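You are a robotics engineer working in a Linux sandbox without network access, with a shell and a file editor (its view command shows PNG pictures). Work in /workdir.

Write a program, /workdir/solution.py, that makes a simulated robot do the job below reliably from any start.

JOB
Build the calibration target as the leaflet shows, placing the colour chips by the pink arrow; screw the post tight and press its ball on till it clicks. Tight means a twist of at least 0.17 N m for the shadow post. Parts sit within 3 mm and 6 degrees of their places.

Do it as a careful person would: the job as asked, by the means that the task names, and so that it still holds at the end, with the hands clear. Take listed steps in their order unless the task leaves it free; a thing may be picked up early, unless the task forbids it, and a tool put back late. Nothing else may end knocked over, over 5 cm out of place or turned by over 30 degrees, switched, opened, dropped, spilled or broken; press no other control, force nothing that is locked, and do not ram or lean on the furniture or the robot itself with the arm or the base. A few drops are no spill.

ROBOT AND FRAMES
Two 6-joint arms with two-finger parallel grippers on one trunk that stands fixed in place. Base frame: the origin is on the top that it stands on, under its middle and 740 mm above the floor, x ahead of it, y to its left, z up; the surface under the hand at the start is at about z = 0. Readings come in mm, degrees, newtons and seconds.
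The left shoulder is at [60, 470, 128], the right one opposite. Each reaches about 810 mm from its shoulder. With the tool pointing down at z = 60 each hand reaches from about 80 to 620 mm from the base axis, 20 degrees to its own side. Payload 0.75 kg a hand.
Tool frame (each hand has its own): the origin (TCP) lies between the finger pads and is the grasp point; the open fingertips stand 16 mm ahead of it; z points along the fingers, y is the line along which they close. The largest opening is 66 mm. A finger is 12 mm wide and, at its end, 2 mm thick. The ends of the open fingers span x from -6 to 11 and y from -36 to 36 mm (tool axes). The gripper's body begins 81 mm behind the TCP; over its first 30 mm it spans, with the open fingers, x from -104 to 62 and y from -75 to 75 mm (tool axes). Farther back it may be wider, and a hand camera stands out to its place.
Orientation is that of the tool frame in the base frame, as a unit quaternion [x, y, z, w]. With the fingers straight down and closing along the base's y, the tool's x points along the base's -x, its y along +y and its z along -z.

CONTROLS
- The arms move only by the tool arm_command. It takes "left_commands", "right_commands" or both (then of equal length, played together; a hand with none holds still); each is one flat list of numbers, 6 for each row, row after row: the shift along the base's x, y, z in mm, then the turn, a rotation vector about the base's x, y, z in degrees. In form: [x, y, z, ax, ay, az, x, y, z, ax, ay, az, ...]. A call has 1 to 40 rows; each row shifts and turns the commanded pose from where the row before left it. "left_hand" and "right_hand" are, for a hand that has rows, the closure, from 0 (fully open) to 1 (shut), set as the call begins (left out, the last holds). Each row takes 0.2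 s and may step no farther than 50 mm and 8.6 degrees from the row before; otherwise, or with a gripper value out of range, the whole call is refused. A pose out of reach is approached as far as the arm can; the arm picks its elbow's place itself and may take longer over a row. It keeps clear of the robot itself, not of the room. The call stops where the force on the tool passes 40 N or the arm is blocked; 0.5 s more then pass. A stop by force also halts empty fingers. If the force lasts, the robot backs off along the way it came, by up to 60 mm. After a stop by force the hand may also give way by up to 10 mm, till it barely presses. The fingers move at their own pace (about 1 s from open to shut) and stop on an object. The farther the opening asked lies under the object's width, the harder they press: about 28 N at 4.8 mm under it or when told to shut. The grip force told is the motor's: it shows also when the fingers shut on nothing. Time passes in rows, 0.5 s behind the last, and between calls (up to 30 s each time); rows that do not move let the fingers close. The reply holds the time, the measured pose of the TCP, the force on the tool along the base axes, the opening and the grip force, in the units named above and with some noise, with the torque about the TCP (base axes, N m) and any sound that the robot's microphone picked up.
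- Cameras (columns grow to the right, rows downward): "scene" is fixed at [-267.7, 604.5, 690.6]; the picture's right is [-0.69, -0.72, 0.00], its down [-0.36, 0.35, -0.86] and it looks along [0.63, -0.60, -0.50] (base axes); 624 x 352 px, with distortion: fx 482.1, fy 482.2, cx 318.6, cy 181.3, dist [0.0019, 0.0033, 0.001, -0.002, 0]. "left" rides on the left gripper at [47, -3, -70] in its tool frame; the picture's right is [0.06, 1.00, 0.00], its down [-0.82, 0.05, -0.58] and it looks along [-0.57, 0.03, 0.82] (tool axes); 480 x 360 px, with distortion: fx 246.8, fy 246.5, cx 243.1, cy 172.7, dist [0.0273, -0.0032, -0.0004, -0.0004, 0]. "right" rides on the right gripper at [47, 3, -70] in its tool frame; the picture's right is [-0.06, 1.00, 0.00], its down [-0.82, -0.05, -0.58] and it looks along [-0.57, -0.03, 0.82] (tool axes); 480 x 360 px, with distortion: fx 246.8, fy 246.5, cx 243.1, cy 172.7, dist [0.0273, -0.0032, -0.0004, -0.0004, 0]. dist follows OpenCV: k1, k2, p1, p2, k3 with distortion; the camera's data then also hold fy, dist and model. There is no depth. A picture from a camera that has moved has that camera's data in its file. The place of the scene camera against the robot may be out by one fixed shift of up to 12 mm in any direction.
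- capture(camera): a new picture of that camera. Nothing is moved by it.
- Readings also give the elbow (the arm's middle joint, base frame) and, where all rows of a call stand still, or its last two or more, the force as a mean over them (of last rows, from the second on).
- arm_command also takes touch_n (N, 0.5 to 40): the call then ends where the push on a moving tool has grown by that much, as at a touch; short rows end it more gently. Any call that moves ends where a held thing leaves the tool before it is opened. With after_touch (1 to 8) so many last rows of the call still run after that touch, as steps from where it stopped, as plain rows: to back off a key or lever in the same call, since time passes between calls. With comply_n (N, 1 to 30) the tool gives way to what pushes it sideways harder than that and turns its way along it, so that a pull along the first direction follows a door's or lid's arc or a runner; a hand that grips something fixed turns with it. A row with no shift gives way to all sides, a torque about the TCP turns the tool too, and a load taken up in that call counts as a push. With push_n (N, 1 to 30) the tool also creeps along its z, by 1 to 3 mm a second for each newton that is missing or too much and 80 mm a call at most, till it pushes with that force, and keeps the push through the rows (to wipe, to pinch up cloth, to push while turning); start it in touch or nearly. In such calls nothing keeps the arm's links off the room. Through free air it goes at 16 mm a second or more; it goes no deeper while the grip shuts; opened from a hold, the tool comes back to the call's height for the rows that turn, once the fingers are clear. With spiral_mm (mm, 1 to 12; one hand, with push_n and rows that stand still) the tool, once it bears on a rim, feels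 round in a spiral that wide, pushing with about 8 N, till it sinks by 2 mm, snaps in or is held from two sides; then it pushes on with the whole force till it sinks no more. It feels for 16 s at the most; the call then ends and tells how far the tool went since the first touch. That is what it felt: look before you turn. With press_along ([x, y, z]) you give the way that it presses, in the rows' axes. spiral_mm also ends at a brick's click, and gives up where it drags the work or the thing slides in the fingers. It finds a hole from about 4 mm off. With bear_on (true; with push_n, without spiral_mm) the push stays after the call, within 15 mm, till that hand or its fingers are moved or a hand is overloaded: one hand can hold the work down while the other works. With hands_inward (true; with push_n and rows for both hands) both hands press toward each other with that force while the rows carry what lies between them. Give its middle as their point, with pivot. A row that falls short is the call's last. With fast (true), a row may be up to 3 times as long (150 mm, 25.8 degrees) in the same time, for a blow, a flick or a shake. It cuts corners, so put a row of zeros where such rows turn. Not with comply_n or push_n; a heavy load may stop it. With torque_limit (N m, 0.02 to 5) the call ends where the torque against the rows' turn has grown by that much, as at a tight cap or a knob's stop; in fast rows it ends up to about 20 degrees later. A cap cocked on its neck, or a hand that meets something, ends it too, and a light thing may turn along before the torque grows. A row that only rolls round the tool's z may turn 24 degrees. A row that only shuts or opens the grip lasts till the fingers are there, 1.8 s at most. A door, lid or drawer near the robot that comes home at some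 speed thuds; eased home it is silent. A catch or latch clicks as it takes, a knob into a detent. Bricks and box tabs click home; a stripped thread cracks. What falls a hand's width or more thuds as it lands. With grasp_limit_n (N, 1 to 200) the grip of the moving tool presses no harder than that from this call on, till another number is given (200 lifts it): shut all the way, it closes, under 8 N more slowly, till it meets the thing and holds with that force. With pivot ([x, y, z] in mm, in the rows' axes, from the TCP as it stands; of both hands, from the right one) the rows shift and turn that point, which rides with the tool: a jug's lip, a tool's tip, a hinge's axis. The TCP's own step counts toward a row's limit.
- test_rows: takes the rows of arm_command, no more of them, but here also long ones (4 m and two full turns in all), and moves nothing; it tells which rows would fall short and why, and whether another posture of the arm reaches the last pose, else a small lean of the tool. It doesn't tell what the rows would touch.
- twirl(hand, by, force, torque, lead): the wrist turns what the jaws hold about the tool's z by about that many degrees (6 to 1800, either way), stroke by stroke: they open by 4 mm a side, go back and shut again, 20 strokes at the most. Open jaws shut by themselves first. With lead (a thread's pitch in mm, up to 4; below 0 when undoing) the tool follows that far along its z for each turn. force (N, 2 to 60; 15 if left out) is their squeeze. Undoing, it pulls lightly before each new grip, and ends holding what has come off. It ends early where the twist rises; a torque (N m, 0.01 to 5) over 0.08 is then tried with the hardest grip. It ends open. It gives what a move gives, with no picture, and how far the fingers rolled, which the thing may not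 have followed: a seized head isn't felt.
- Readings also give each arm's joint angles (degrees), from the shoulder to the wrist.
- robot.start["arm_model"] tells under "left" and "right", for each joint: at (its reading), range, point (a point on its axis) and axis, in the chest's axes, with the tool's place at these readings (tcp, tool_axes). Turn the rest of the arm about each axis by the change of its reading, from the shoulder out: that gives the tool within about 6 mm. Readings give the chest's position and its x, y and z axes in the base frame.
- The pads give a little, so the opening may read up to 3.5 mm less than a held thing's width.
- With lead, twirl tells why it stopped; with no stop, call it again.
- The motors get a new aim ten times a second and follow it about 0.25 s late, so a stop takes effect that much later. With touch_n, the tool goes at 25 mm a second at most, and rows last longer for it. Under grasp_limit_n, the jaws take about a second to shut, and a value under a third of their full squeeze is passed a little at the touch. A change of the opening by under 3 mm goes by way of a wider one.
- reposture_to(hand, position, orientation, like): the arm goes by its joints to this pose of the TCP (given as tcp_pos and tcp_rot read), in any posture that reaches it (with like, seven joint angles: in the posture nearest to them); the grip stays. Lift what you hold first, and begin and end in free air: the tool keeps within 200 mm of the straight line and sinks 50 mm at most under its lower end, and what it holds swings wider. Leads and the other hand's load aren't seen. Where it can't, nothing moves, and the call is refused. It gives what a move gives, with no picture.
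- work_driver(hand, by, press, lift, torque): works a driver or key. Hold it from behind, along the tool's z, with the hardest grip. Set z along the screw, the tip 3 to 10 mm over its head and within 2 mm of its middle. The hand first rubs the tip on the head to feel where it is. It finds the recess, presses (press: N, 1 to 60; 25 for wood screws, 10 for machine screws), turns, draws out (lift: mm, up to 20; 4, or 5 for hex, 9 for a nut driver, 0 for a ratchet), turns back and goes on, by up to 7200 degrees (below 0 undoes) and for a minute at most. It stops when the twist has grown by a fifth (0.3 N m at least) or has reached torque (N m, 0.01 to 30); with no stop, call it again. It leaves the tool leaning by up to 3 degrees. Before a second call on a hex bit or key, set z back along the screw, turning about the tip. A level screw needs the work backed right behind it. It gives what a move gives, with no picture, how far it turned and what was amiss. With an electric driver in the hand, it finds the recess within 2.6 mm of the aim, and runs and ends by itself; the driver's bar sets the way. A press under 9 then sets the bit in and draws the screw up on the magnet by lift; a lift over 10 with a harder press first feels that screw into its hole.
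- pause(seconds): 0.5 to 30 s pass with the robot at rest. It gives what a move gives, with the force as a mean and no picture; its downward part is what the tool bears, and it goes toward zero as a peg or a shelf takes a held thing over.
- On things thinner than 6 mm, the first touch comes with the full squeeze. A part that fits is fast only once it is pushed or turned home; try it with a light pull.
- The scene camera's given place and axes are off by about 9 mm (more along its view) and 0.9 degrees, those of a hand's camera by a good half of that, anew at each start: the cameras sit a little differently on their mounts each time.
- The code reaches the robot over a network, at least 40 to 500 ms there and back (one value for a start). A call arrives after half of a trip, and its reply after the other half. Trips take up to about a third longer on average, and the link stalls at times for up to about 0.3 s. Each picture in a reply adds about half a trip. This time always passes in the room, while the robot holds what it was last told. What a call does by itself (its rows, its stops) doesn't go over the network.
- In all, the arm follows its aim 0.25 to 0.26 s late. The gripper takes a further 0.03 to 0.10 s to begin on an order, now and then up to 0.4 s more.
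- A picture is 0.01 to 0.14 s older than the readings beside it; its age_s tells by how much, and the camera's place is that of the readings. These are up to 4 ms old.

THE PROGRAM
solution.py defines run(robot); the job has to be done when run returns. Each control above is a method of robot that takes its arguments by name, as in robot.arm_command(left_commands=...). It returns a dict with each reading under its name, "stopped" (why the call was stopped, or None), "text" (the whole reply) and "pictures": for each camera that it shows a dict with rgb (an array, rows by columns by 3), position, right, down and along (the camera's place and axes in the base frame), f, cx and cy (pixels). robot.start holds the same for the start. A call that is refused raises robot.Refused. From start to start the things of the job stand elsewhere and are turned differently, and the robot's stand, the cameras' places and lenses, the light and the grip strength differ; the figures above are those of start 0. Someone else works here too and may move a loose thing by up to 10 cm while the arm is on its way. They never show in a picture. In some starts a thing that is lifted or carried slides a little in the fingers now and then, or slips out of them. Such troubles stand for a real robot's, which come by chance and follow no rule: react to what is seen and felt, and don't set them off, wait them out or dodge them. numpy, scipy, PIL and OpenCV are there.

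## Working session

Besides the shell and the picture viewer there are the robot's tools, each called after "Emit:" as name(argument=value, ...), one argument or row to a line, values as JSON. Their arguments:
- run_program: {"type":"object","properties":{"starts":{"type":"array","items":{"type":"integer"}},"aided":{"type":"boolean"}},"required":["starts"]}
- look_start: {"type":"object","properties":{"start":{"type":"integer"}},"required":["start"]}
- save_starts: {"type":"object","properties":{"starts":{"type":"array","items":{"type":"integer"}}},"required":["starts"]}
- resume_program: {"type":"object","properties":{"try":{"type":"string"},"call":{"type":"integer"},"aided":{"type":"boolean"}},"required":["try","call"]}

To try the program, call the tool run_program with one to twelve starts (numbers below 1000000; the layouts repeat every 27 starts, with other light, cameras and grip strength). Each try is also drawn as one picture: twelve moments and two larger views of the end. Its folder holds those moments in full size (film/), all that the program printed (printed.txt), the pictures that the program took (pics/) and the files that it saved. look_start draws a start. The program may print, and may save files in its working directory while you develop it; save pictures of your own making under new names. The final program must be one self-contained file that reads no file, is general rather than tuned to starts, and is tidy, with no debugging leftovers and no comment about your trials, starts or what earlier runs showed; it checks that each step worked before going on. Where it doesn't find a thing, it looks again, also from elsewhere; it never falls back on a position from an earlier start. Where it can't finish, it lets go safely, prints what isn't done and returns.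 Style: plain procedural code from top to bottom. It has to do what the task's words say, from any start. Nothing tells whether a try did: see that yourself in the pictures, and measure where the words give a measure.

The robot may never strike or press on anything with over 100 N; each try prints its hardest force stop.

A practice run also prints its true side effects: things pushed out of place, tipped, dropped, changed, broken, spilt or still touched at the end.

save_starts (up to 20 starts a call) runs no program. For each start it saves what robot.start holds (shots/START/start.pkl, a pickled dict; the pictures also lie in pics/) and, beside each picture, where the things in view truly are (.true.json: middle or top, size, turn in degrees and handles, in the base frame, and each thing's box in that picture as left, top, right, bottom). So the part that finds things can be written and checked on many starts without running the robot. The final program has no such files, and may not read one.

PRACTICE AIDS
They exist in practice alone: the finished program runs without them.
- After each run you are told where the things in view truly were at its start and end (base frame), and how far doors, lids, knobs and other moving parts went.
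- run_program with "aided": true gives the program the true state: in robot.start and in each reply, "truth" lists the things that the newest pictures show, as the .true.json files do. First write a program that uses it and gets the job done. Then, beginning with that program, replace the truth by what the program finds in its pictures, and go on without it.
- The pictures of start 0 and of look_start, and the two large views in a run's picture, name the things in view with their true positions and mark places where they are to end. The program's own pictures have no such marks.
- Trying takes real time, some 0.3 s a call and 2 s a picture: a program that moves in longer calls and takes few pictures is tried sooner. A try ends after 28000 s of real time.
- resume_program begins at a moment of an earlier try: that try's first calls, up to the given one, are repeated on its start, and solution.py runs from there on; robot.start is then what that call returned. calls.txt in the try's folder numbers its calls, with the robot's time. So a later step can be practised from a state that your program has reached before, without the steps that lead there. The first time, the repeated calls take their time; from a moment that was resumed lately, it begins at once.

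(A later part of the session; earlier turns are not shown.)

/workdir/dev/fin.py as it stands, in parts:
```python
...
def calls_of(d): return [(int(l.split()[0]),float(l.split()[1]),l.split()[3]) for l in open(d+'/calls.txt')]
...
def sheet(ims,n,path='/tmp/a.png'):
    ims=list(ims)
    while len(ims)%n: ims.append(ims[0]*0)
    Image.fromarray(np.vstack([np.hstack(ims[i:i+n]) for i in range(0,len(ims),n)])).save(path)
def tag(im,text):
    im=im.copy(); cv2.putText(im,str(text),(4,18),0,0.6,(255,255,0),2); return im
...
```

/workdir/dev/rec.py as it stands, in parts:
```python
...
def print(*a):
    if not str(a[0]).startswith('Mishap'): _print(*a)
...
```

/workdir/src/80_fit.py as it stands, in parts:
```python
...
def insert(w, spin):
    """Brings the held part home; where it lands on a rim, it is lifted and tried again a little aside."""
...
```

Emit:
run_program(
  starts=[148,151,154,158,159,157,150,176,183,163,164,169],
)

```text
start 148: the program ran to its end; ended at 744 s after 409 calls; force stops 0; side effects: none; picture: runs/048_start148/film.png
truly, at the start (base frame, mm): target plate middle [394.0, -194.0, 30.0], turned 136.0 degrees; black target ring middle [135.0, -171.0, 7.0], turned 145.0 degrees; grey target ring middle [203.0, -247.0, 14.0], turned 140.0 degrees; white target ring middle [452.0, -413.0, 17.0], turned -96.0 degrees; red colour chip middle [488.0, -25.0, 19.0], turned -92.0 degrees; orange colour chip middle [355.0, -7.0, 19.0], turned 82.0 degrees; yellow colour chip middle [257.0, 110.0, 9.0], turned -130.0 degrees; green colour chip middle [430.0, -47.0, 19.0], turned -70.0 degrees; blue colour chip middle [350.0, -47.0, 19.0], turned -96.0 degrees; purple colour chip middle [270.0, -47.0, 19.0],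 turned -79.0 degrees; shadow post middle [493.0, -488.0, 42.0], turned -156.0 degrees; post ball middle [254.0, -458.0, 20.0], turned -18.0 degrees; blue t-shirt middle [508.0, 408.0, 39.0], its own corners (two of the hem, then the upper outer ends) [[569.0, 434.0, 5.0], [518.0, 386.0, 5.0], [401.0, 419.0, 5.0], [484.0, 448.0, 5.0]], the middle of its top edge [492.0, 429.0, 82.0], 17% lying open; laundry basket middle [490.0, 288.0, 38.0], turned -180.0 degrees; target kit board middle [360.0, -232.0, 8.0], turned -90.0 degrees; orange t-shirt middle [480.0, 189.0, 39.0], its own corners (two of the hem, then the upper outer ends) [[475.0, 108.0, 6.0], [457.0, 184.0, 5.0], [578.0, 206.0, 5.0], [407.0, 128.0, 7.0]], the middle of its top edge [533.0, 281.0, 6.0], 17% lying open
truly, at the end (base frame, mm): target plate middle [393.0, -195.0, 30.0], turned 135.0 degrees; black target ring middle [393.0, -194.0, 32.0], turned 123.0 degrees; grey target ring middle [392.0, -194.0, 33.0], turned 52.0 degrees; white target ring middle [392.0, -193.0, 33.0], turned -62.0 degrees; red colour chip middle [351.0, -237.0, 35.0], turned -135.0 degrees; orange colour chip middle [377.0, -137.0, 35.0], turned 15.0 degrees; yellow colour chip middle [451.0, -210.0, 35.0], turned 165.0 degrees; green colour chip middle [335.0, -179.0, 35.0], turned -15.0 degrees; blue colour chip middle [409.0, -253.0, 35.0], turned -165.0 degrees; purple colour chip middle [436.0, -152.0, 35.0], turned -135.0 degrees; shadow post middle [393.0, -195.0, 70.0], turned 64.0 degrees; post ball middle [393.0, -195.0, 105.0], turned 29.0 degrees; leaflet middle [630.0, -188.0, 133.0], turned -90.0 degrees; target kit board middle [360.0, -232.0, 8.0], turned -90.0 degrees; blue t-shirt middle [508.0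, 408.0, 39.0], its own corners (two of the hem, then the upper outer ends) [[569.0, 434.0, 5.0], [518.0, 386.0, 5.0], [401.0, 419.0, 5.0], [484.0, 448.0, 5.0]], the middle of its top edge [492.0, 429.0, 82.0], 17% lying open; laundry basket middle [490.0, 288.0, 38.0], turned -180.0 degrees
The calibration target is built; the post was tightened with 0.30 N m.

start 151: the program ran to its end; ended at 722 s after 399 calls; force stops 0; side effects: none; picture: runs/048_start151/film.png
truly, at the start (base frame, mm): target plate middle [360.0, -187.0, 30.0], turned -90.0 degrees; black target ring middle [434.0, -523.0, 12.0], turned 167.0 degrees; grey target ring middle [497.0, -367.0, 17.0], turned -83.0 degrees; white target ring middle [137.0, -326.0, 7.0], turned -158.0 degrees; red colour chip middle [443.0, -3.0, 19.0], turned 29.0 degrees; orange colour chip middle [277.0, 67.0, 9.0], turned 121.0 degrees; yellow colour chip middle [249.0, 21.0, 19.0], turned -177.0 degrees; green colour chip middle [430.0, -47.0, 19.0], turned -70.0 degrees; blue colour chip middle [350.0, -47.0, 19.0], turned -96.0 degrees; purple colour chip middle [212.0, -127.0, 19.0], turned -178.0 degrees; shadow post middle [234.0, -483.0, 42.0], turned -12.0 degrees; post ball middle [182.0, -79.0, 10.0], turned -23.0 degrees; blue t-shirt middle [508.0, 408.0, 39.0], its own corners (two of the hem, then the upper outer ends) [[569.0, 434.0, 5.0], [518.0, 386.0, 5.0], [401.0, 419.0, 5.0], [484.0, 448.0, 5.0]], the middle of its top edge [492.0, 429.0, 82.0], 17% lying open; laundry basket middle [490.0, 288.0, 38.0], turned -180.0 degrees; orange t-shirt middle [480.0, 189.0, 39.0], its own corners (two of the hem, then the upper outer ends) [[475.0, 108.0, 6.0],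 [457.0, 184.0, 5.0], [578.0, 206.0, 5.0], [407.0, 128.0, 7.0]], the middle of its top edge [533.0, 281.0, 6.0], 17% lying open; target kit board middle [360.0, -232.0, 8.0], turned -90.0 degrees
truly, at the end (base frame, mm): target plate middle [360.0, -187.0, 30.0], turned -90.0 degrees; black target ring middle [360.0, -187.0, 32.0], turned -56.0 degrees; grey target ring middle [360.0, -187.0, 33.0], turned 172.0 degrees; white target ring middle [360.0, -187.0, 33.0], turned -171.0 degrees; red colour chip middle [420.0, -187.0, 35.0], turned 0.0 degrees; orange colour chip middle [330.0, -239.0, 35.0], turned -31.0 degrees; yellow colour chip middle [330.0, -136.0, 35.0], turned 120.0 degrees; green colour chip middle [389.0, -239.0, 35.0], turned -60.0 degrees; blue colour chip middle [389.0, -135.0, 35.0], turned -120.0 degrees; purple colour chip middle [300.0, -187.0, 35.0], turned 179.0 degrees; shadow post middle [360.0, -187.0, 70.0], turned 165.0 degrees; post ball middle [360.0, -187.0, 105.0], turned -56.0 degrees; blue t-shirt middle [508.0, 408.0, 39.0], its own corners (two of the hem, then the upper outer ends) [[569.0, 434.0, 5.0], [518.0, 386.0, 5.0], [401.0, 419.0, 5.0], [484.0, 448.0, 5.0]], the middle of its top edge [492.0, 429.0, 82.0], 17% lying open; target kit board middle [360.0, -232.0, 8.0], turned -90.0 degrees; laundry basket middle [490.0, 288.0, 38.0], turned -180.0 degrees; leaflet middle [630.0, -188.0, 133.0], turned -90.0 degrees
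The calibration target is built; the post was tightened with 0.27 N m.

start 154: the program ran to its end; ended at 919 s after 468 calls; force stops 0; side effects: none; picture: runs/048_start154/film.png
truly, at the start (base frame, mm): target plate middle [360.0, -187.0, 30.0], turned -90.0 degrees; black target ring middle [303.0, -536.0, 7.0], turned 16.0 degrees; grey target ring middle [356.0, -464.0, 17.0], turned 143.0 degrees; white target ring middle [480.0, -447.0, 17.0], turned -126.0 degrees; red colour chip middle [410.0, 32.0, 19.0], turned -130.0 degrees; orange colour chip middle [350.0, 13.0, 19.0], turned -104.0 degrees; yellow colour chip middle [231.0, 83.0, 9.0], turned -8.0 degrees; green colour chip middle [490.0, -7.0, 19.0], turned -119.0 degrees; blue colour chip middle [377.0, -32.0, 19.0], turned -180.0 degrees; purple colour chip middle [307.0, -40.0, 19.0], turned -75.0 degrees; shadow post middle [194.0, -236.0, 32.0], turned 74.0 degrees; post ball middle [179.0, -394.0, 10.0], turned 137.0 degrees; orange t-shirt middle [480.0, 189.0, 39.0], its own corners (two of the hem, then the upper outer ends) [[475.0, 108.0, 6.0], [457.0, 184.0, 5.0], [578.0, 206.0, 5.0], [407.0, 128.0, 7.0]], the middle of its top edge [533.0, 281.0, 6.0], 17% lying open; target kit board middle [360.0, -232.0, 8.0], turned -90.0 degrees; leaflet middle [630.0, -177.0, 133.0], turned -89.0 degrees; laundry basket middle [490.0, 288.0, 38.0], turned -180.0 degrees
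truly, at the end (base frame, mm): target plate middle [360.0, -187.0, 30.0], turned -90.0 degrees; black target ring middle [360.0, -187.0, 32.0], turned 120.0 degrees; grey target ring middle [360.0, -188.0, 33.0], turned -172.0 degrees; white target ring middle [359.0, -188.0, 33.0], turned -35.0 degrees; red colour chip middle [420.0, -187.0, 35.0], turned 90.0 degrees; orange colour chip middle [330.0, -239.0, 35.0], turned -120.0 degrees; yellow colour chip middle [330.0, -135.0, 35.0], turned -150.0 degrees; green colour chip middle [390.0, -239.0, 35.0], turned -150.0 degrees; blue colour chip middle [390.0, -136.0, 35.0], turned 150.0 degrees; purple colour chip middle [300.0, -188.0, 35.0], turned -90.0 degrees; shadow post middle [360.0, -187.0, 70.0], turned -137.0 degrees; post ball middle [360.0, -187.0, 105.0], turned 137.0 degrees; target kit board middle [360.0, -232.0, 8.0], turned -90.0 degrees; leaflet middle [630.0, -177.0, 133.0], turned -89.0 degrees; blue t-shirt middle [508.0, 408.0, 39.0], its own corners (two of the hem, then the upper outer ends) [[569.0, 434.0, 5.0], [518.0, 386.0, 5.0], [401.0, 419.0, 5.0], [484.0, 448.0, 5.0]], the middle of its top edge [492.0, 429.0, 82.0], 17% lying open; laundry basket middle [490.0, 288.0, 38.0], turned -180.0 degrees
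Mishap: the yellow chip has been moved
The calibration target is built; the post was tightened with 0.27 N m.

start 158: the program ran to its end; ended at 947 s after 451 calls; force stops 0; side effects: none; picture: runs/048_start158/film.png
truly, at the start (base frame, mm): target plate middle [360.0, -187.0, 30.0], turned -90.0 degrees; black target ring middle [503.0, -124.0, 17.0], turned -172.0 degrees; grey target ring middle [207.0, -351.0, 16.0], turned 151.0 degrees; white target ring middle [379.0, -466.0, 17.0], turned -179.0 degrees; red colour chip middle [356.0, 33.0, 19.0], turned -10.0 degrees; orange colour chip middle [307.0, 12.0, 19.0], turned 140.0 degrees; yellow colour chip middle [190.0, 50.0, 9.0], turned -152.0 degrees; green colour chip middle [411.0, -31.0, 19.0], turned 158.0 degrees; blue colour chip middle [334.0, -37.0, 19.0], turned 14.0 degrees; purple colour chip middle [216.0, -75.0, 19.0], turned 122.0 degrees; shadow post middle [271.0, -342.0, 42.0], turned -76.0 degrees; post ball middle [323.0, -405.0, 20.0], turned 24.0 degrees; blue t-shirt middle [508.0, 408.0, 39.0], its own corners (two of the hem, then the upper outer ends) [[569.0, 434.0, 5.0], [518.0, 386.0, 5.0], [401.0, 419.0, 5.0], [484.0, 448.0, 5.0]], the middle of its top edge [492.0, 429.0, 82.0], 17% lying open; laundry basket middle [490.0, 288.0, 38.0], turned -180.0 degrees; orange t-shirt middle [480.0, 189.0, 39.0], its own corners (two of the hem, then the upper outer ends) [[475.0, 108.0, 6.0], [457.0, 184.0, 5.0], [578.0, 206.0, 5.0], [407.0, 128.0, 7.0]], the middle of its top edge [533.0, 281.0, 6.0], 17% lying open; target kit board middle [360.0, -232.0, 8.0], turned -90.0 degrees
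truly, at the end (base frame, mm): target plate middle [360.0, -187.0, 30.0], turned -90.0 degrees; black target ring middle [360.0, -187.0, 32.0], turned 56.0 degrees; grey target ring middle [359.0, -187.0, 33.0], turned -175.0 degrees; white target ring middle [358.0, -187.0, 33.0], turned -134.0 degrees; red colour chip middle [420.0, -187.0, 35.0], turned -90.0 degrees; orange colour chip middle [330.0, -239.0, 35.0], turned 150.0 degrees; yellow colour chip middle [330.0, -135.0, 35.0], turned -150.0 degrees; green colour chip middle [390.0, -239.0, 35.0], turned 120.0 degrees; blue colour chip middle [390.0, -135.0, 35.0], turned 60.0 degrees; purple colour chip middle [300.0, -187.0, 35.0], turned 90.0 degrees; shadow post middle [360.0, -187.0, 70.0], turned 77.0 degrees; post ball middle [360.0, -187.0, 105.0], turned 61.0 degrees; target kit board middle [360.0, -232.0, 8.0], turned -90.0 degrees; blue t-shirt middle [508.0, 408.0, 39.0], its own corners (two of the hem, then the upper outer ends) [[569.0, 434.0, 5.0], [518.0, 386.0, 5.0], [401.0, 419.0, 5.0], [484.0, 448.0, 5.0]], the middle of its top edge [492.0, 429.0, 82.0], 17% lying open; leaflet middle [631.0, -177.0, 133.0], turned -90.0 degrees; laundry basket middle [490.0, 288.0, 38.0], turned -180.0 degrees
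Mishap: the ball has been moved
The calibration target is built; the post was tightened with 0.29 N m.

start 159: the program ran to its end; ended at 930 s after 483 calls; force stops 0; side effects: none; picture: runs/048_start159/film.png
truly, at the start (base frame, mm): target plate middle [360.0, -187.0, 30.0], turned -90.0 degrees; black target ring middle [292.0, -494.0, 17.0], turned 81.0 degrees; grey target ring middle [392.0, -518.0, 14.0], turned -79.0 degrees; white target ring middle [263.0, -386.0, 17.0], turned -143.0 degrees; red colour chip middle [486.0, 15.0, 19.0], turned -73.0 degrees; orange colour chip middle [408.0, 11.0, 19.0], turned -140.0 degrees; yellow colour chip middle [273.0, 60.0, 14.0], turned -127.0 degrees; green colour chip middle [430.0, -47.0, 19.0], turned -70.0 degrees; blue colour chip middle [323.0, -43.0, 19.0], turned 4.0 degrees; purple colour chip middle [217.0, -71.0, 19.0], turned -176.0 degrees; shadow post middle [493.0, -463.0, 42.0], turned -4.0 degrees; post ball middle [484.0, -333.0, 20.0], turned 59.0 degrees; blue t-shirt middle [508.0, 408.0, 39.0], its own corners (two of the hem, then the upper outer ends) [[569.0, 434.0, 5.0], [518.0, 386.0, 5.0], [401.0, 419.0, 5.0], [484.0, 448.0, 5.0]], the middle of its top edge [492.0, 429.0, 82.0], 17% lying open; target kit board middle [360.0, -232.0, 8.0], turned -90.0 degrees; laundry basket middle [490.0, 288.0, 38.0], turned -180.0 degrees; leaflet middle [626.0, -200.0, 133.0], turned -91.0 degrees
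truly, at the end (base frame, mm): target plate middle [360.0, -187.0, 30.0], turned -90.0 degrees; black target ring middle [360.0, -186.0, 32.0], turned 139.0 degrees; grey target ring middle [360.0, -187.0, 33.0], turned 40.0 degrees; white target ring middle [360.0, -187.0, 33.0], turned -118.0 degrees; red colour chip middle [420.0, -187.0, 35.0], turned -180.0 degrees; orange colour chip middle [330.0, -238.0, 35.0], turned -120.0 degrees; yellow colour chip middle [330.0, -135.0, 35.0], turned -150.0 degrees; green colour chip middle [390.0, -239.0, 35.0], turned -60.0 degrees; blue colour chip middle [390.0, -135.0, 35.0], turned -30.0 degrees; purple colour chip middle [300.0, -187.0, 35.0], turned -180.0 degrees; shadow post middle [360.0, -187.0, 70.0], turned -108.0 degrees; post ball middle [360.0, -187.0, 105.0], turned 43.0 degrees; target kit board middle [360.0, -232.0, 8.0], turned -90.0 degrees; leaflet middle [626.0, -200.0, 133.0], turned -91.0 degrees; blue t-shirt middle [508.0, 408.0, 39.0], its own corners (two of the hem, then the upper outer ends) [[569.0, 434.0, 5.0], [518.0, 386.0, 5.0], [401.0, 419.0, 5.0], [484.0, 448.0, 5.0]], the middle of its top edge [492.0, 429.0, 82.0], 17% lying open; laundry basket middle [490.0, 288.0, 38.0], turned -180.0 degrees
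Mishap: something is in the hand's way
The calibration target is built; the post was tightened with 0.27 N m.

start 157: the program ran to its end; ended at 802 s after 432 calls; force stops 0; side effects: none; picture: runs/048_start157/film.png
truly, at the start (base frame, mm): target plate middle [209.0, -203.0, 28.0], turned -132.0 degrees; black target ring middle [203.0, -447.0, 13.0], turned 129.0 degrees; grey target ring middle [369.0, -393.0, 17.0], turned 61.0 degrees; white target ring middle [475.0, -434.0, 17.0], turned 69.0 degrees; red colour chip middle [447.0, 18.0, 19.0], turned -160.0 degrees; orange colour chip middle [385.0, 39.0, 19.0], turned 134.0 degrees; yellow colour chip middle [265.0, 85.0, 9.0], turned 99.0 degrees; green colour chip middle [438.0, -99.0, 19.0], turned -85.0 degrees; blue colour chip middle [358.0, -24.0, 19.0], turned 1.0 degrees; purple colour chip middle [187.0, -36.0, 11.0], turned -39.0 degrees; shadow post middle [416.0, -532.0, 32.0], turned 19.0 degrees; post ball middle [213.0, -352.0, 20.0], turned -70.0 degrees; blue t-shirt middle [508.0, 408.0, 39.0], its own corners (two of the hem, then the upper outer ends) [[569.0, 434.0, 5.0], [518.0, 386.0, 5.0], [401.0, 419.0, 5.0], [484.0, 448.0, 5.0]], the middle of its top edge [492.0, 429.0, 82.0], 17% lying open; laundry basket middle [490.0, 288.0, 38.0], turned -180.0 degrees; target kit board middle [360.0, -232.0, 8.0], turned -90.0 degrees; orange t-shirt middle [480.0, 189.0, 39.0], its own corners (two of the hem, then the upper outer ends) [[475.0, 108.0, 6.0], [457.0, 184.0, 5.0], [578.0, 206.0, 5.0], [407.0, 128.0, 7.0]], the middle of its top edge [533.0, 281.0, 6.0], 17% lying open
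truly, at the end (base frame, mm): target plate middle [209.0, -204.0, 28.0], turned -132.0 degrees; black target ring middle [208.0, -203.0, 31.0], turned -135.0 degrees; grey target ring middle [208.0, -204.0, 31.0], turned 109.0 degrees; white target ring middle [208.0, -204.0, 31.0], turned 87.0 degrees; red colour chip middle [252.0, -244.0, 38.0], turned -132.0 degrees; orange colour chip middle [151.0, -222.0, 27.0], turned -72.0 degrees; yellow colour chip middle [220.0, -145.0, 34.0], turned 78.0 degrees; green colour chip middle [195.0, -262.0, 31.0], turned -12.0 degrees; blue colour chip middle [264.0, -185.0, 39.0], turned 18.0 degrees; purple colour chip middle [164.0, -164.0, 28.0], turned -42.0 degrees; shadow post middle [204.0, -203.0, 68.0], turned -65.0 degrees; post ball middle [201.0, -203.0, 103.0], turned -39.0 degrees; target kit board middle [360.0, -232.0, 8.0], turned -90.0 degrees; blue t-shirt middle [508.0, 408.0, 39.0], its own corners (two of the hem, then the upper outer ends) [[569.0, 434.0, 5.0], [518.0, 386.0, 5.0], [401.0, 419.0, 5.0], [484.0, 448.0, 5.0]], the middle of its top edge [492.0, 429.0, 82.0], 17% lying open; laundry basket middle [490.0, 288.0, 38.0], turned -180.0 degrees; leaflet middle [630.0, -188.0, 133.0], turned -90.0 degrees
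The calibration target is built; the post was tightened with 0.28 N m.

start 150: the program ran to its end; ended at 769 s after 418 calls; force stops 0; side effects: none; picture: runs/048_start150/film.png
truly, at the start (base frame, mm): target plate middle [360.0, -187.0, 30.0], turned -90.0 degrees; black target ring middle [498.0, -453.0, 17.0], turned -86.0 degrees; grey target ring middle [205.0, -162.0, 15.0], turned -47.0 degrees; white target ring middle [322.0, -401.0, 17.0], turned -20.0 degrees; red colour chip middle [505.0, 15.0, 19.0], turned 5.0 degrees; orange colour chip middle [389.0, -29.0, 19.0], turned 101.0 degrees; yellow colour chip middle [309.0, 4.0, 19.0], turned -69.0 degrees; green colour chip middle [430.0, -47.0, 19.0], turned -70.0 degrees; blue colour chip middle [350.0, -47.0, 19.0], turned -96.0 degrees; purple colour chip middle [270.0, -47.0, 19.0], turned -79.0 degrees; shadow post middle [245.0, -448.0, 42.0], turned 126.0 degrees; post ball middle [392.0, -499.0, 20.0], turned 14.0 degrees; blue t-shirt middle [508.0, 408.0, 39.0], its own corners (two of the hem, then the upper outer ends) [[569.0, 433.0, 5.0], [518.0, 386.0, 5.0], [401.0, 419.0, 5.0], [484.0, 448.0, 5.0]], the middle of its top edge [492.0, 428.0, 82.0], 17% lying open; laundry basket middle [490.0, 287.0, 38.0], turned -180.0 degrees; target kit board middle [360.0, -232.0, 8.0], turned -90.0 degrees; orange t-shirt middle [480.0, 189.0, 39.0], its own corners (two of the hem, then the upper outer ends) [[475.0, 108.0, 6.0], [457.0, 184.0, 5.0], [578.0, 205.0, 5.0], [407.0, 128.0, 7.0]], the middle of its top edge [533.0, 281.0, 6.0], 17% lying open
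truly, at the end (base frame, mm): target plate middle [360.0, -187.0, 30.0], turned -90.0 degrees; black target ring middle [359.0, -187.0, 32.0], turned -177.0 degrees; grey target ring middle [359.0, -187.0, 33.0], turned 180.0 degrees; white target ring middle [359.0, -187.0, 33.0], turned 9.0 degrees; red colour chip middle [420.0, -187.0, 35.0], turned -90.0 degrees; orange colour chip middle [330.0, -239.0, 35.0], turned 150.0 degrees; yellow colour chip middle [329.0, -135.0, 35.0], turned -60.0 degrees; green colour chip middle [390.0, -239.0, 35.0], turned -60.0 degrees; blue colour chip middle [389.0, -136.0, 35.0], turned -120.0 degrees; purple colour chip middle [300.0, -187.0, 35.0], turned -90.0 degrees; shadow post middle [360.0, -187.0, 70.0], turned -47.0 degrees; post ball middle [360.0, -187.0, 105.0], turned 59.0 degrees; target kit board middle [360.0, -232.0, 8.0], turned -90.0 degrees; leaflet middle [630.0, -188.0, 133.0], turned -90.0 degrees; blue t-shirt middle [508.0, 408.0, 39.0], its own corners (two of the hem, then the upper outer ends) [[569.0, 433.0, 5.0], [518.0, 386.0, 5.0], [401.0, 419.0, 5.0], [484.0, 448.0, 5.0]], the middle of its top edge [492.0, 428.0, 82.0], 17% lying open; laundry basket middle [490.0, 287.0, 38.0], turned -180.0 degrees
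The calibration target is built; the post was tightened with 0.27 N m.

start 176: the program ran to its end; ended at 947 s after 409 calls; force stops 0; side effects: none; picture: runs/048_start176/film.png
truly, at the start (base frame, mm): target plate middle [180.0, -245.0, 26.0], turned 24.0 degrees; black target ring middle [460.0, -144.0, 17.0], turned -7.0 degrees; grey target ring middle [486.0, -299.0, 17.0], turned -32.0 degrees; white target ring middle [399.0, -413.0, 17.0], turned 159.0 degrees; red colour chip middle [397.0, -27.0, 19.0], turned 82.0 degrees; orange colour chip middle [350.0, 13.0, 19.0], turned -105.0 degrees; yellow colour chip middle [308.0, 1.0, 19.0], turned -169.0 degrees; green colour chip middle [500.0, -104.0, 19.0], turned 78.0 degrees; blue colour chip middle [349.0, -47.0, 19.0], turned -97.0 degrees; purple colour chip middle [279.0, -83.0, 19.0], turned -166.0 degrees; shadow post middle [372.0, -178.0, 42.0], turned 142.0 degrees; post ball middle [412.0, -314.0, 20.0], turned -158.0 degrees; blue t-shirt middle [508.0, 408.0, 39.0], its own corners (two of the hem, then the upper outer ends) [[569.0, 434.0, 5.0], [518.0, 386.0, 5.0], [401.0, 419.0, 5.0], [484.0, 448.0, 5.0]], the middle of its top edge [492.0, 429.0, 82.0], 17% lying open; laundry basket middle [490.0, 288.0, 38.0], turned -180.0 degrees; orange t-shirt middle [480.0, 189.0, 39.0], its own corners (two of the hem, then the upper outer ends) [[475.0, 108.0, 6.0], [457.0, 184.0, 5.0], [578.0, 206.0, 5.0], [407.0, 128.0, 7.0]], the middle of its top edge [533.0, 281.0, 6.0], 17% lying open; target kit board middle [356.0, -232.0, 8.0], turned -91.0 degrees
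truly, at the end (base frame, mm): target plate middle [179.0, -245.0, 26.0], turned 24.0 degrees; black target ring middle [179.0, -245.0, 28.0], turned 38.0 degrees; grey target ring middle [178.0, -244.0, 28.0], turned 0.0 degrees; white target ring middle [178.0, -244.0, 28.0], turned -148.0 degrees; red colour chip middle [154.0, -190.0, 28.0], turned 114.0 degrees; orange colour chip middle [238.0, -252.0, 35.0], turned -96.0 degrees; yellow colour chip middle [143.0, -293.0, 27.0], turned -126.0 degrees; green colour chip middle [214.0, -197.0, 33.0], turned 144.0 degrees; blue colour chip middle [119.0, -239.0, 25.0], turned -96.0 degrees; purple colour chip middle [203.0, -300.0, 32.0], turned -156.0 degrees; shadow post middle [176.0, -245.0, 66.0], turned -58.0 degrees; post ball middle [173.0, -245.0, 101.0], turned -90.0 degrees; blue t-shirt middle [508.0, 408.0, 39.0], its own corners (two of the hem, then the upper outer ends) [[569.0, 434.0, 5.0], [518.0, 386.0, 5.0], [401.0, 419.0, 5.0], [484.0, 448.0, 5.0]], the middle of its top edge [492.0, 429.0, 82.0], 17% lying open; target kit board middle [356.0, -233.0, 8.0], turned -91.0 degrees; laundry basket middle [490.0, 288.0, 38.0], turned -180.0 degrees; orange t-shirt middle [480.0, 189.0, 39.0], its own corners (two of the hem, then the upper outer ends) [[475.0, 108.0, 6.0], [457.0, 184.0, 5.0], [578.0, 206.0, 5.0], [407.0, 128.0, 7.0]], the middle of its top edge [533.0, 281.0, 6.0], 17% lying open
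The calibration target is built; the post was tightened with 0.27 N m.

start 183: the program ran to its end; ended at 854 s after 465 calls; force stops 0; side effects: none; picture: runs/048_start183/film.png
truly, at the start (base frame, mm): target plate middle [214.0, -204.0, 30.0], turned 24.0 degrees; black target ring middle [474.0, -490.0, 17.0], turned -123.0 degrees; grey target ring middle [439.0, -174.0, 17.0], turned -72.0 degrees; white target ring middle [211.0, -375.0, 17.0], turned 25.0 degrees; red colour chip middle [421.0, 2.0, 19.0], turned -82.0 degrees; orange colour chip middle [314.0, 84.0, 9.0], turned 130.0 degrees; yellow colour chip middle [242.0, 100.0, 9.0], turned 138.0 degrees; green colour chip middle [398.0, -53.0, 19.0], turned -61.0 degrees; blue colour chip middle [302.0, -63.0, 19.0], turned 46.0 degrees; purple colour chip middle [184.0, -35.0, 11.0], turned 112.0 degrees; shadow post middle [232.0, -464.0, 42.0], turned 17.0 degrees; post ball middle [363.0, -540.0, 10.0], turned -63.0 degrees; blue t-shirt middle [508.0, 408.0, 39.0], its own corners (two of the hem, then the upper outer ends) [[569.0, 433.0, 5.0], [518.0, 386.0, 5.0], [401.0, 419.0, 5.0], [484.0, 448.0, 5.0]], the middle of its top edge [492.0, 428.0, 82.0], 17% lying open; laundry basket middle [490.0, 287.0, 38.0], turned -180.0 degrees; target kit board middle [350.0, -243.0, 8.0], turned -90.0 degrees; orange t-shirt middle [480.0, 189.0, 39.0], its own corners (two of the hem, then the upper outer ends) [[475.0, 108.0, 6.0], [457.0, 184.0, 5.0], [578.0, 205.0, 5.0], [407.0, 128.0, 7.0]], the middle of its top edge [533.0, 281.0, 6.0], 17% lying open
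truly, at the end (base frame, mm): target plate middle [214.0, -204.0, 30.0], turned 24.0 degrees; black target ring middle [214.0, -204.0, 32.0], turned -9.0 degrees; grey target ring middle [213.0, -203.0, 33.0], turned -45.0 degrees; white target ring middle [213.0, -203.0, 33.0], turned 48.0 degrees; red colour chip middle [189.0, -149.0, 35.0], turned -65.0 degrees; orange colour chip middle [274.0, -210.0, 35.0], turned 174.0 degrees; yellow colour chip middle [179.0, -252.0, 35.0], turned 145.0 degrees; green colour chip middle [249.0, -155.0, 35.0], turned -36.0 degrees; blue colour chip middle [154.0, -198.0, 35.0], turned 85.0 degrees; purple colour chip middle [239.0, -258.0, 35.0], turned -156.0 degrees; shadow post middle [214.0, -204.0, 70.0], turned -152.0 degrees; post ball middle [214.0, -204.0, 105.0], turned 80.0 degrees; blue t-shirt middle [508.0, 408.0, 39.0], its own corners (two of the hem, then the upper outer ends) [[569.0, 433.0, 5.0], [518.0, 386.0, 5.0], [401.0, 419.0, 5.0], [484.0, 448.0, 5.0]], the middle of its top edge [492.0, 428.0, 82.0], 17% lying open; target kit board middle [350.0, -243.0, 8.0], turned -90.0 degrees; laundry basket middle [490.0, 287.0, 38.0], turned -180.0 degrees; orange t-shirt middle [480.0, 189.0, 39.0], its own corners (two of the hem, then the upper outer ends) [[475.0, 108.0, 6.0], [457.0, 184.0, 5.0], [578.0, 205.0, 5.0], [407.0, 128.0, 7.0]], the middle of its top edge [533.0, 281.0, 6.0], 17% lying open
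Mishap: the grey ring has been moved
The calibration target is built; the post was tightened with 0.27 N m.

start 163: the program ran to its end; ended at 895 s after 423 calls; force stops 0; side effects: none; picture: runs/048_start163/film.png
truly, at the start (base frame, mm): target plate middle [371.0, -252.0, 30.0], turned 164.0 degrees; black target ring middle [235.0, -533.0, 7.0], turned -4.0 degrees; grey target ring middle [152.0, -186.0, 7.0], turned -169.0 degrees; white target ring middle [456.0, -446.0, 17.0], turned 149.0 degrees; red colour chip middle [382.0, -3.0, 19.0], turned 162.0 degrees; orange colour chip middle [296.0, 76.0, 9.0], turned 69.0 degrees; yellow colour chip middle [254.0, 88.0, 9.0], turned -179.0 degrees; green colour chip middle [443.0, -40.0, 19.0], turned -43.0 degrees; blue colour chip middle [330.0, -31.0, 19.0], turned -4.0 degrees; purple colour chip middle [193.0, -17.0, 11.0], turned 80.0 degrees; shadow post middle [211.0, -353.0, 42.0], turned 154.0 degrees; post ball middle [196.0, -451.0, 10.0], turned 99.0 degrees; blue t-shirt middle [508.0, 408.0, 39.0], its own corners (two of the hem, then the upper outer ends) [[569.0, 433.0, 5.0], [518.0, 386.0, 5.0], [401.0, 419.0, 5.0], [484.0, 448.0, 5.0]], the middle of its top edge [492.0, 428.0, 82.0], 17% lying open; laundry basket middle [490.0, 287.0, 38.0], turned -180.0 degrees; target kit board middle [360.0, -232.0, 8.0], turned -90.0 degrees; orange t-shirt middle [480.0, 189.0, 39.0], its own corners (two of the hem, then the upper outer ends) [[475.0, 108.0, 6.0], [457.0, 184.0, 5.0], [578.0, 205.0, 5.0], [407.0, 128.0, 7.0]], the middle of its top edge [533.0, 281.0, 6.0], 17% lying open
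truly, at the end (base frame, mm): target plate middle [371.0, -252.0, 30.0], turned 164.0 degrees; black target ring middle [370.0, -252.0, 32.0], turned 139.0 degrees; grey target ring middle [370.0, -251.0, 33.0], turned -147.0 degrees; white target ring middle [369.0, -251.0, 33.0], turned -174.0 degrees; red colour chip middle [355.0, -310.0, 35.0], turned 164.0 degrees; orange colour chip middle [329.0, -209.0, 35.0], turned 45.0 degrees; yellow colour chip middle [429.0, -237.0, 35.0], turned 105.0 degrees; green colour chip middle [312.0, -267.0, 35.0], turned -75.0 degrees; blue colour chip middle [412.0, -295.0, 35.0], turned -46.0 degrees; purple colour chip middle [387.0, -194.0, 35.0], turned 165.0 degrees; shadow post middle [371.0, -252.0, 70.0], turned -74.0 degrees; post ball middle [371.0, -252.0, 105.0], turned 130.0 degrees; target kit board middle [360.0, -232.0, 8.0], turned -90.0 degrees; blue t-shirt middle [508.0, 408.0, 39.0], its own corners (two of the hem, then the upper outer ends) [[569.0, 433.0, 5.0], [518.0, 386.0, 5.0], [401.0, 419.0, 5.0], [484.0, 448.0, 5.0]], the middle of its top edge [492.0, 428.0, 82.0], 17% lying open; leaflet middle [630.0, -188.0, 133.0], turned -90.0 degrees; laundry basket middle [490.0, 287.0, 38.0], turned -180.0 degrees
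The calibration target is built; the post was tightened with 0.27 N m.

start 164: the program ran to its end; ended at 849 s after 419 calls; force stops 0; side effects: none; picture: runs/048_start164/film.png
truly, at the start (base frame, mm): target plate middle [272.0, -187.0, 30.0], turned 68.0 degrees; black target ring middle [478.0, -358.0, 17.0], turned 151.0 degrees; grey target ring middle [338.0, -524.0, 13.0], turned -31.0 degrees; white target ring middle [254.0, -490.0, 17.0], turned -104.0 degrees; red colour chip middle [339.0, 37.0, 19.0], turned -51.0 degrees; orange colour chip middle [311.0, 83.0, 9.0], turned -12.0 degrees; yellow colour chip middle [191.0, 44.0, 9.0], turned 158.0 degrees; green colour chip middle [428.0, -100.0, 19.0], turned 17.0 degrees; blue colour chip middle [247.0, -28.0, 19.0], turned 94.0 degrees; purple colour chip middle [166.0, -28.0, 9.0], turned -80.0 degrees; shadow post middle [340.0, -385.0, 42.0], turned -154.0 degrees; post ball middle [318.0, -341.0, 20.0], turned 144.0 degrees; blue t-shirt middle [508.0, 408.0, 39.0], its own corners (two of the hem, then the upper outer ends) [[569.0, 434.0, 5.0], [518.0, 386.0, 5.0], [401.0, 419.0, 5.0], [484.0, 448.0, 5.0]], the middle of its top edge [492.0, 429.0, 82.0], 17% lying open; laundry basket middle [490.0, 288.0, 38.0], turned -180.0 degrees; target kit board middle [360.0, -232.0, 8.0], turned -90.0 degrees; orange t-shirt middle [480.0, 189.0, 39.0], its own corners (two of the hem, then the upper outer ends) [[475.0, 108.0, 6.0], [457.0, 184.0, 5.0], [578.0, 206.0, 5.0], [407.0, 128.0, 7.0]], the middle of its top edge [533.0, 281.0, 6.0], 17% lying open
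truly, at the end (base frame, mm): target plate middle [272.0, -187.0, 30.0], turned 68.0 degrees; black target ring middle [272.0, -187.0, 32.0], turned 146.0 degrees; grey target ring middle [272.0, -186.0, 33.0], turned 111.0 degrees; white target ring middle [272.0, -187.0, 33.0], turned -34.0 degrees; red colour chip middle [216.0, -165.0, 35.0], turned -22.0 degrees; orange colour chip middle [319.0, -150.0, 35.0], turned -52.0 degrees; yellow colour chip middle [280.0, -246.0, 35.0], turned 98.0 degrees; green colour chip middle [263.0, -127.0, 35.0], turned 7.0 degrees; blue colour chip middle [225.0, -225.0, 35.0], turned 38.0 degrees; purple colour chip middle [328.0, -210.0, 35.0], turned -112.0 degrees; shadow post middle [272.0, -187.0, 70.0], turned 25.0 degrees; post ball middle [272.0, -187.0, 105.0], turned 167.0 degrees; target kit board middle [360.0, -232.0, 8.0], turned -90.0 degrees; blue t-shirt middle [508.0, 408.0, 39.0], its own corners (two of the hem, then the upper outer ends) [[569.0, 434.0, 5.0], [518.0, 386.0, 5.0], [401.0, 419.0, 5.0], [484.0, 448.0, 5.0]], the middle of its top edge [492.0, 429.0, 82.0], 17% lying open; leaflet middle [630.0, -188.0, 133.0], turned -90.0 degrees; laundry basket middle [490.0, 288.0, 38.0], turned -180.0 degrees
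The calibration target is built; the post was tightened with 0.29 N m.

start 169: the program ran to its end; ended at 814 s after 451 calls; force stops 0; side effects: none; picture: runs/048_start169/film.png
truly, at the start (base frame, mm): target plate middle [360.0, -187.0, 30.0], turned -90.0 degrees; black target ring middle [491.0, -464.0, 17.0], turned 98.0 degrees; grey target ring middle [163.0, -372.0, 7.0], turned 94.0 degrees; white target ring middle [272.0, -381.0, 17.0], turned -55.0 degrees; red colour chip middle [481.0, -21.0, 19.0], turned -165.0 degrees; orange colour chip middle [347.0, 29.0, 19.0], turned 120.0 degrees; yellow colour chip middle [297.0, 100.0, 9.0], turned -112.0 degrees; green colour chip middle [401.0, -40.0, 19.0], turned -97.0 degrees; blue colour chip middle [350.0, -47.0, 19.0], turned -96.0 degrees; purple colour chip middle [270.0, -47.0, 19.0], turned -79.0 degrees; shadow post middle [333.0, -540.0, 32.0], turned -76.0 degrees; post ball middle [184.0, -425.0, 10.0], turned -152.0 degrees; blue t-shirt middle [508.0, 408.0, 39.0], its own corners (two of the hem, then the upper outer ends) [[569.0, 434.0, 5.0], [518.0, 386.0, 5.0], [401.0, 419.0, 5.0], [484.0, 448.0, 5.0]], the middle of its top edge [492.0, 429.0, 82.0], 17% lying open; laundry basket middle [490.0, 288.0, 38.0], turned -180.0 degrees; orange t-shirt middle [480.0, 189.0, 39.0], its own corners (two of the hem, then the upper outer ends) [[475.0, 108.0, 6.0], [457.0, 184.0, 5.0], [578.0, 206.0, 5.0], [407.0, 128.0, 7.0]], the middle of its top edge [533.0, 281.0, 6.0], 17% lying open; target kit board middle [360.0, -232.0, 8.0], turned -90.0 degrees
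truly, at the end (base frame, mm): target plate middle [359.0, -187.0, 30.0], turned -90.0 degrees; black target ring middle [359.0, -187.0, 32.0], turned 53.0 degrees; grey target ring middle [359.0, -187.0, 33.0], turned 94.0 degrees; white target ring middle [359.0, -188.0, 33.0], turned -26.0 degrees; red colour chip middle [420.0, -187.0, 35.0], turned -180.0 degrees; orange colour chip middle [330.0, -239.0, 35.0], turned 150.0 degrees; yellow colour chip middle [329.0, -136.0, 35.0], turned -150.0 degrees; green colour chip middle [389.0, -239.0, 35.0], turned -150.0 degrees; blue colour chip middle [390.0, -135.0, 35.0], turned -119.0 degrees; purple colour chip middle [299.0, -188.0, 35.0], turned -89.0 degrees; shadow post middle [359.0, -187.0, 70.0], turned 121.0 degrees; post ball middle [359.0, -187.0, 105.0], turned -137.0 degrees; blue t-shirt middle [508.0, 408.0, 39.0], its own corners (two of the hem, then the upper outer ends) [[569.0, 434.0, 5.0], [518.0, 386.0, 5.0], [401.0, 419.0, 5.0], [484.0, 448.0, 5.0]], the middle of its top edge [492.0, 429.0, 82.0], 17% lying open; target kit board middle [360.0, -232.0, 8.0], turned -90.0 degrees; leaflet middle [629.0, -210.0, 133.0], turned -90.0 degrees; laundry basket middle [490.0, 288.0, 38.0], turned -180.0 degrees
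The calibration target is built; the post was tightened with 0.31 N m.
```

```bash
cd /workdir; python3 - <<'E'
import glob,os,sys
sys.path.insert(0,'dev')
from fin import *
d='/workdir/runs/048_start159'
fs=sorted(glob.glob(d+'/pics/*_right.png'),key=lambda f:int(os.path.basename(f).split('_')[0]))
caps=[c for c in calls_of(d) if c[2]=='capture']; fs=fs[len(fs)-len(caps):]
sel=list(zip(fs,caps))[16:]
print(len(sel))
sheet([tag(cv2.resize(np.array(Image.open(f).convert('RGB')),(160,120),interpolation=cv2.INTER_AREA),f"{c[0]}") for f,c in sel],11)
E
```

```text
94
```

View /tmp/a.png

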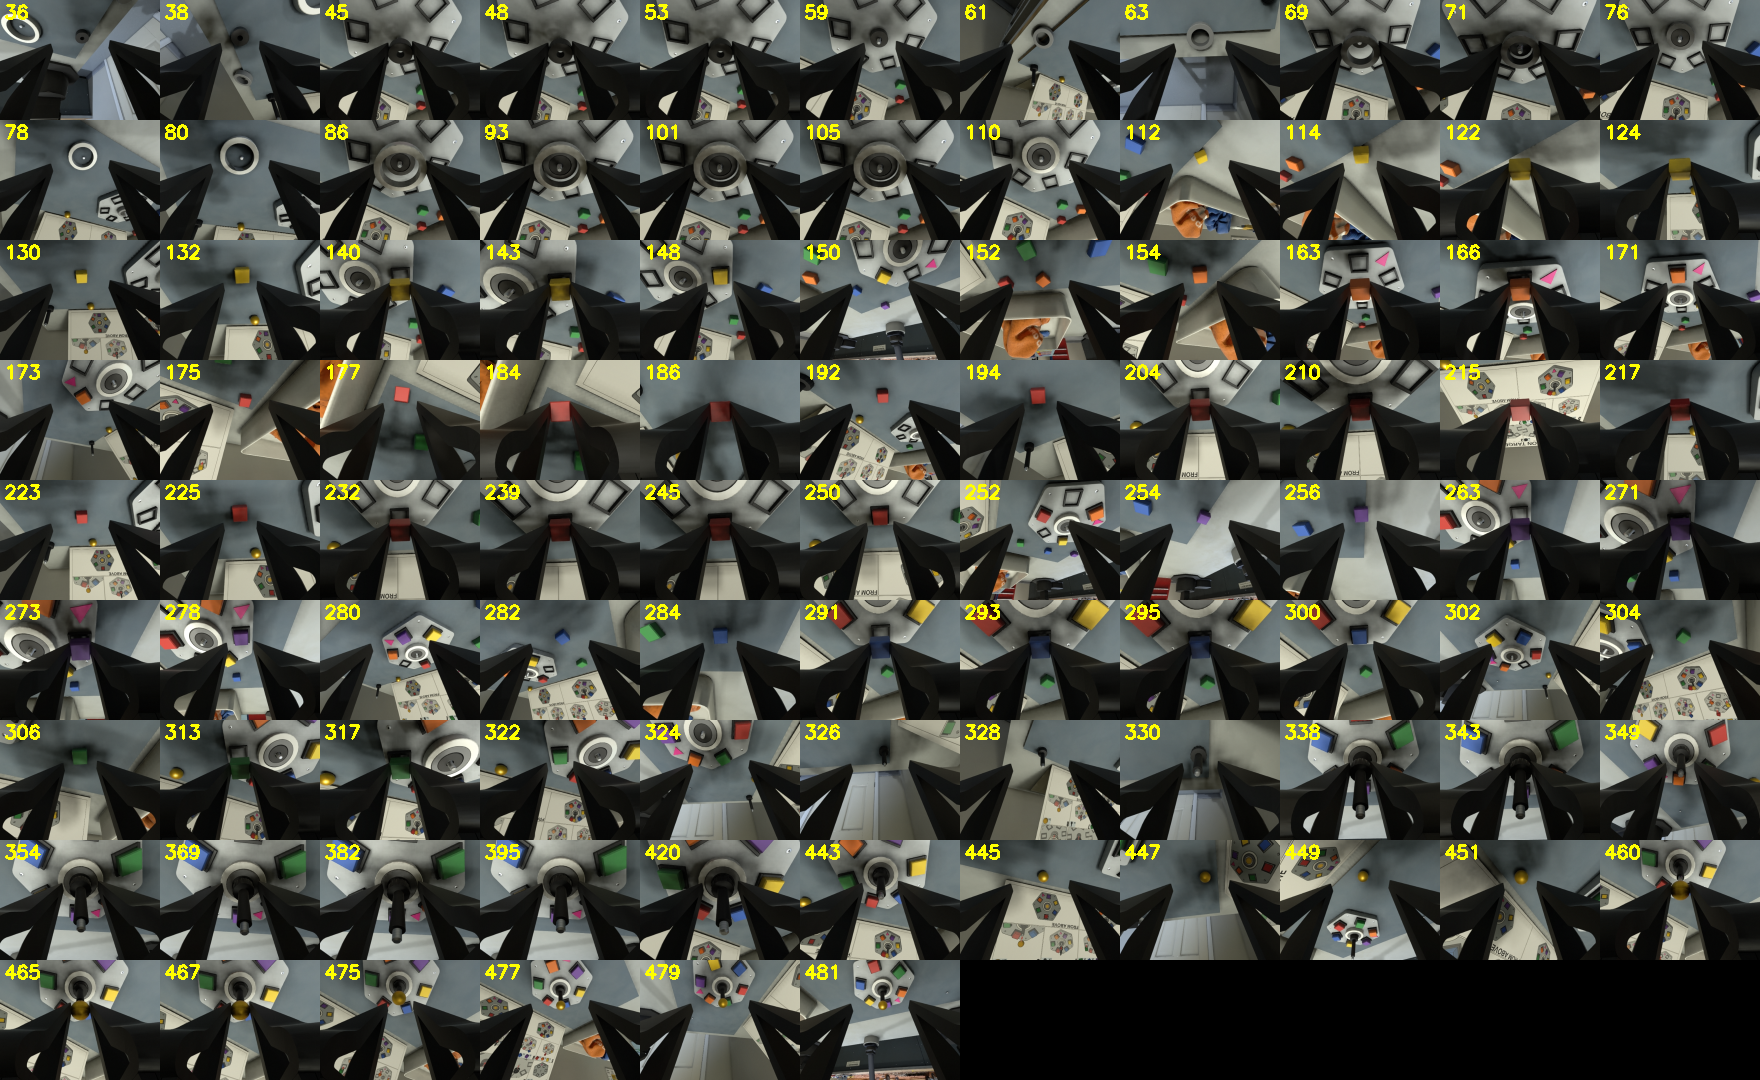

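```bash
cd /workdir; python3 - <<'E'
import glob,os,sys
sys.path.insert(0,'dev')
from fin import *
d='/workdir/runs/048_start159'
fs=sorted(glob.glob(d+'/pics/*_right.png'),key=lambda f:int(os.path.basename(f).split('_')[0]))
caps=[c for c in calls_of(d) if c[2]=='capture']; fs=fs[len(fs)-len(caps):]
sheet([tag(cv2.resize(np.array(Image.open(f).convert('RGB'))[50:230,150:330],(400,400),interpolation=cv2.INTER_CUBIC),f"{c[0]}") for f,c in zip(fs,caps) if c[0] in (204,210,215)],3)
E
cmp solution.py dev/solution_048.py && cmp solution.py runs/048_start159/solution.py && echo "solution.py is the tested file"
grep -n "open(\|pickle\|truth\|\.save\|imwrite\|note(\|import \|print(" solution.py; grep -n -i "start [0-9]\|trial\|earlier run\|layout\|debug\|todo" solution.py; grep -n "^#\|  # " solution.py | cut -c1-130
```

```text
solution.py is the tested file
7:import cv2
8:import numpy as np
9:from numpy.linalg import inv, norm
10:from scipy.ndimage import map_coordinates
11:from scipy.optimize import least_squares
12:from scipy.spatial.transform import Rotation
1821:            print(f"Mishap: {mishap}")
1852:        print("Not done: " + ", ".join(undone))
1854:        print(f"The calibration target is built; the post was tightened with {w['twist']:.2f} N m.")
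24:# ---------------------------------------------------------------- geometry
97:# ---------------------------------------------------------------- kinematics
166:# ---------------------------------------------------------------- motion
329:# ---------------------------------------------------------------- camera
429:# ---------------------------------------------------------------- fitting outlines to pictures
430:#
431:# An outline function takes the eye's place in a thing's own frame and gives rows of
432:# (point, direction along the edge, direction across it, sign). With sign 1 the picture gets
433:# brighter across the edge; with sign 0 any change of colour counts.
527:# ---------------------------------------------------------------- the plate and the calibration
528:#
529:# The plate's frame has its origin at the foot of the stud and its x toward the pink arrow.
736:# ---------------------------------------------------------------- the parts and their shapes
737:#
738:# A part's frame has its origin at the part's middle and its z up as the part is fitted.
842:# ---------------------------------------------------------------- what stands on the table
927:# ---------------------------------------------------------------- finding the parts
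1083:# ---------------------------------------------------------------- choosing where the hand goes
1271:# ---------------------------------------------------------------- picking up and laying down
1439:# ---------------------------------------------------------------- fitting the parts
1440:#
1441:# Heights are those of a part above its place.
1684:# ---------------------------------------------------------------- screwing the post tight
1771:# ---------------------------------------------------------------- the job
```

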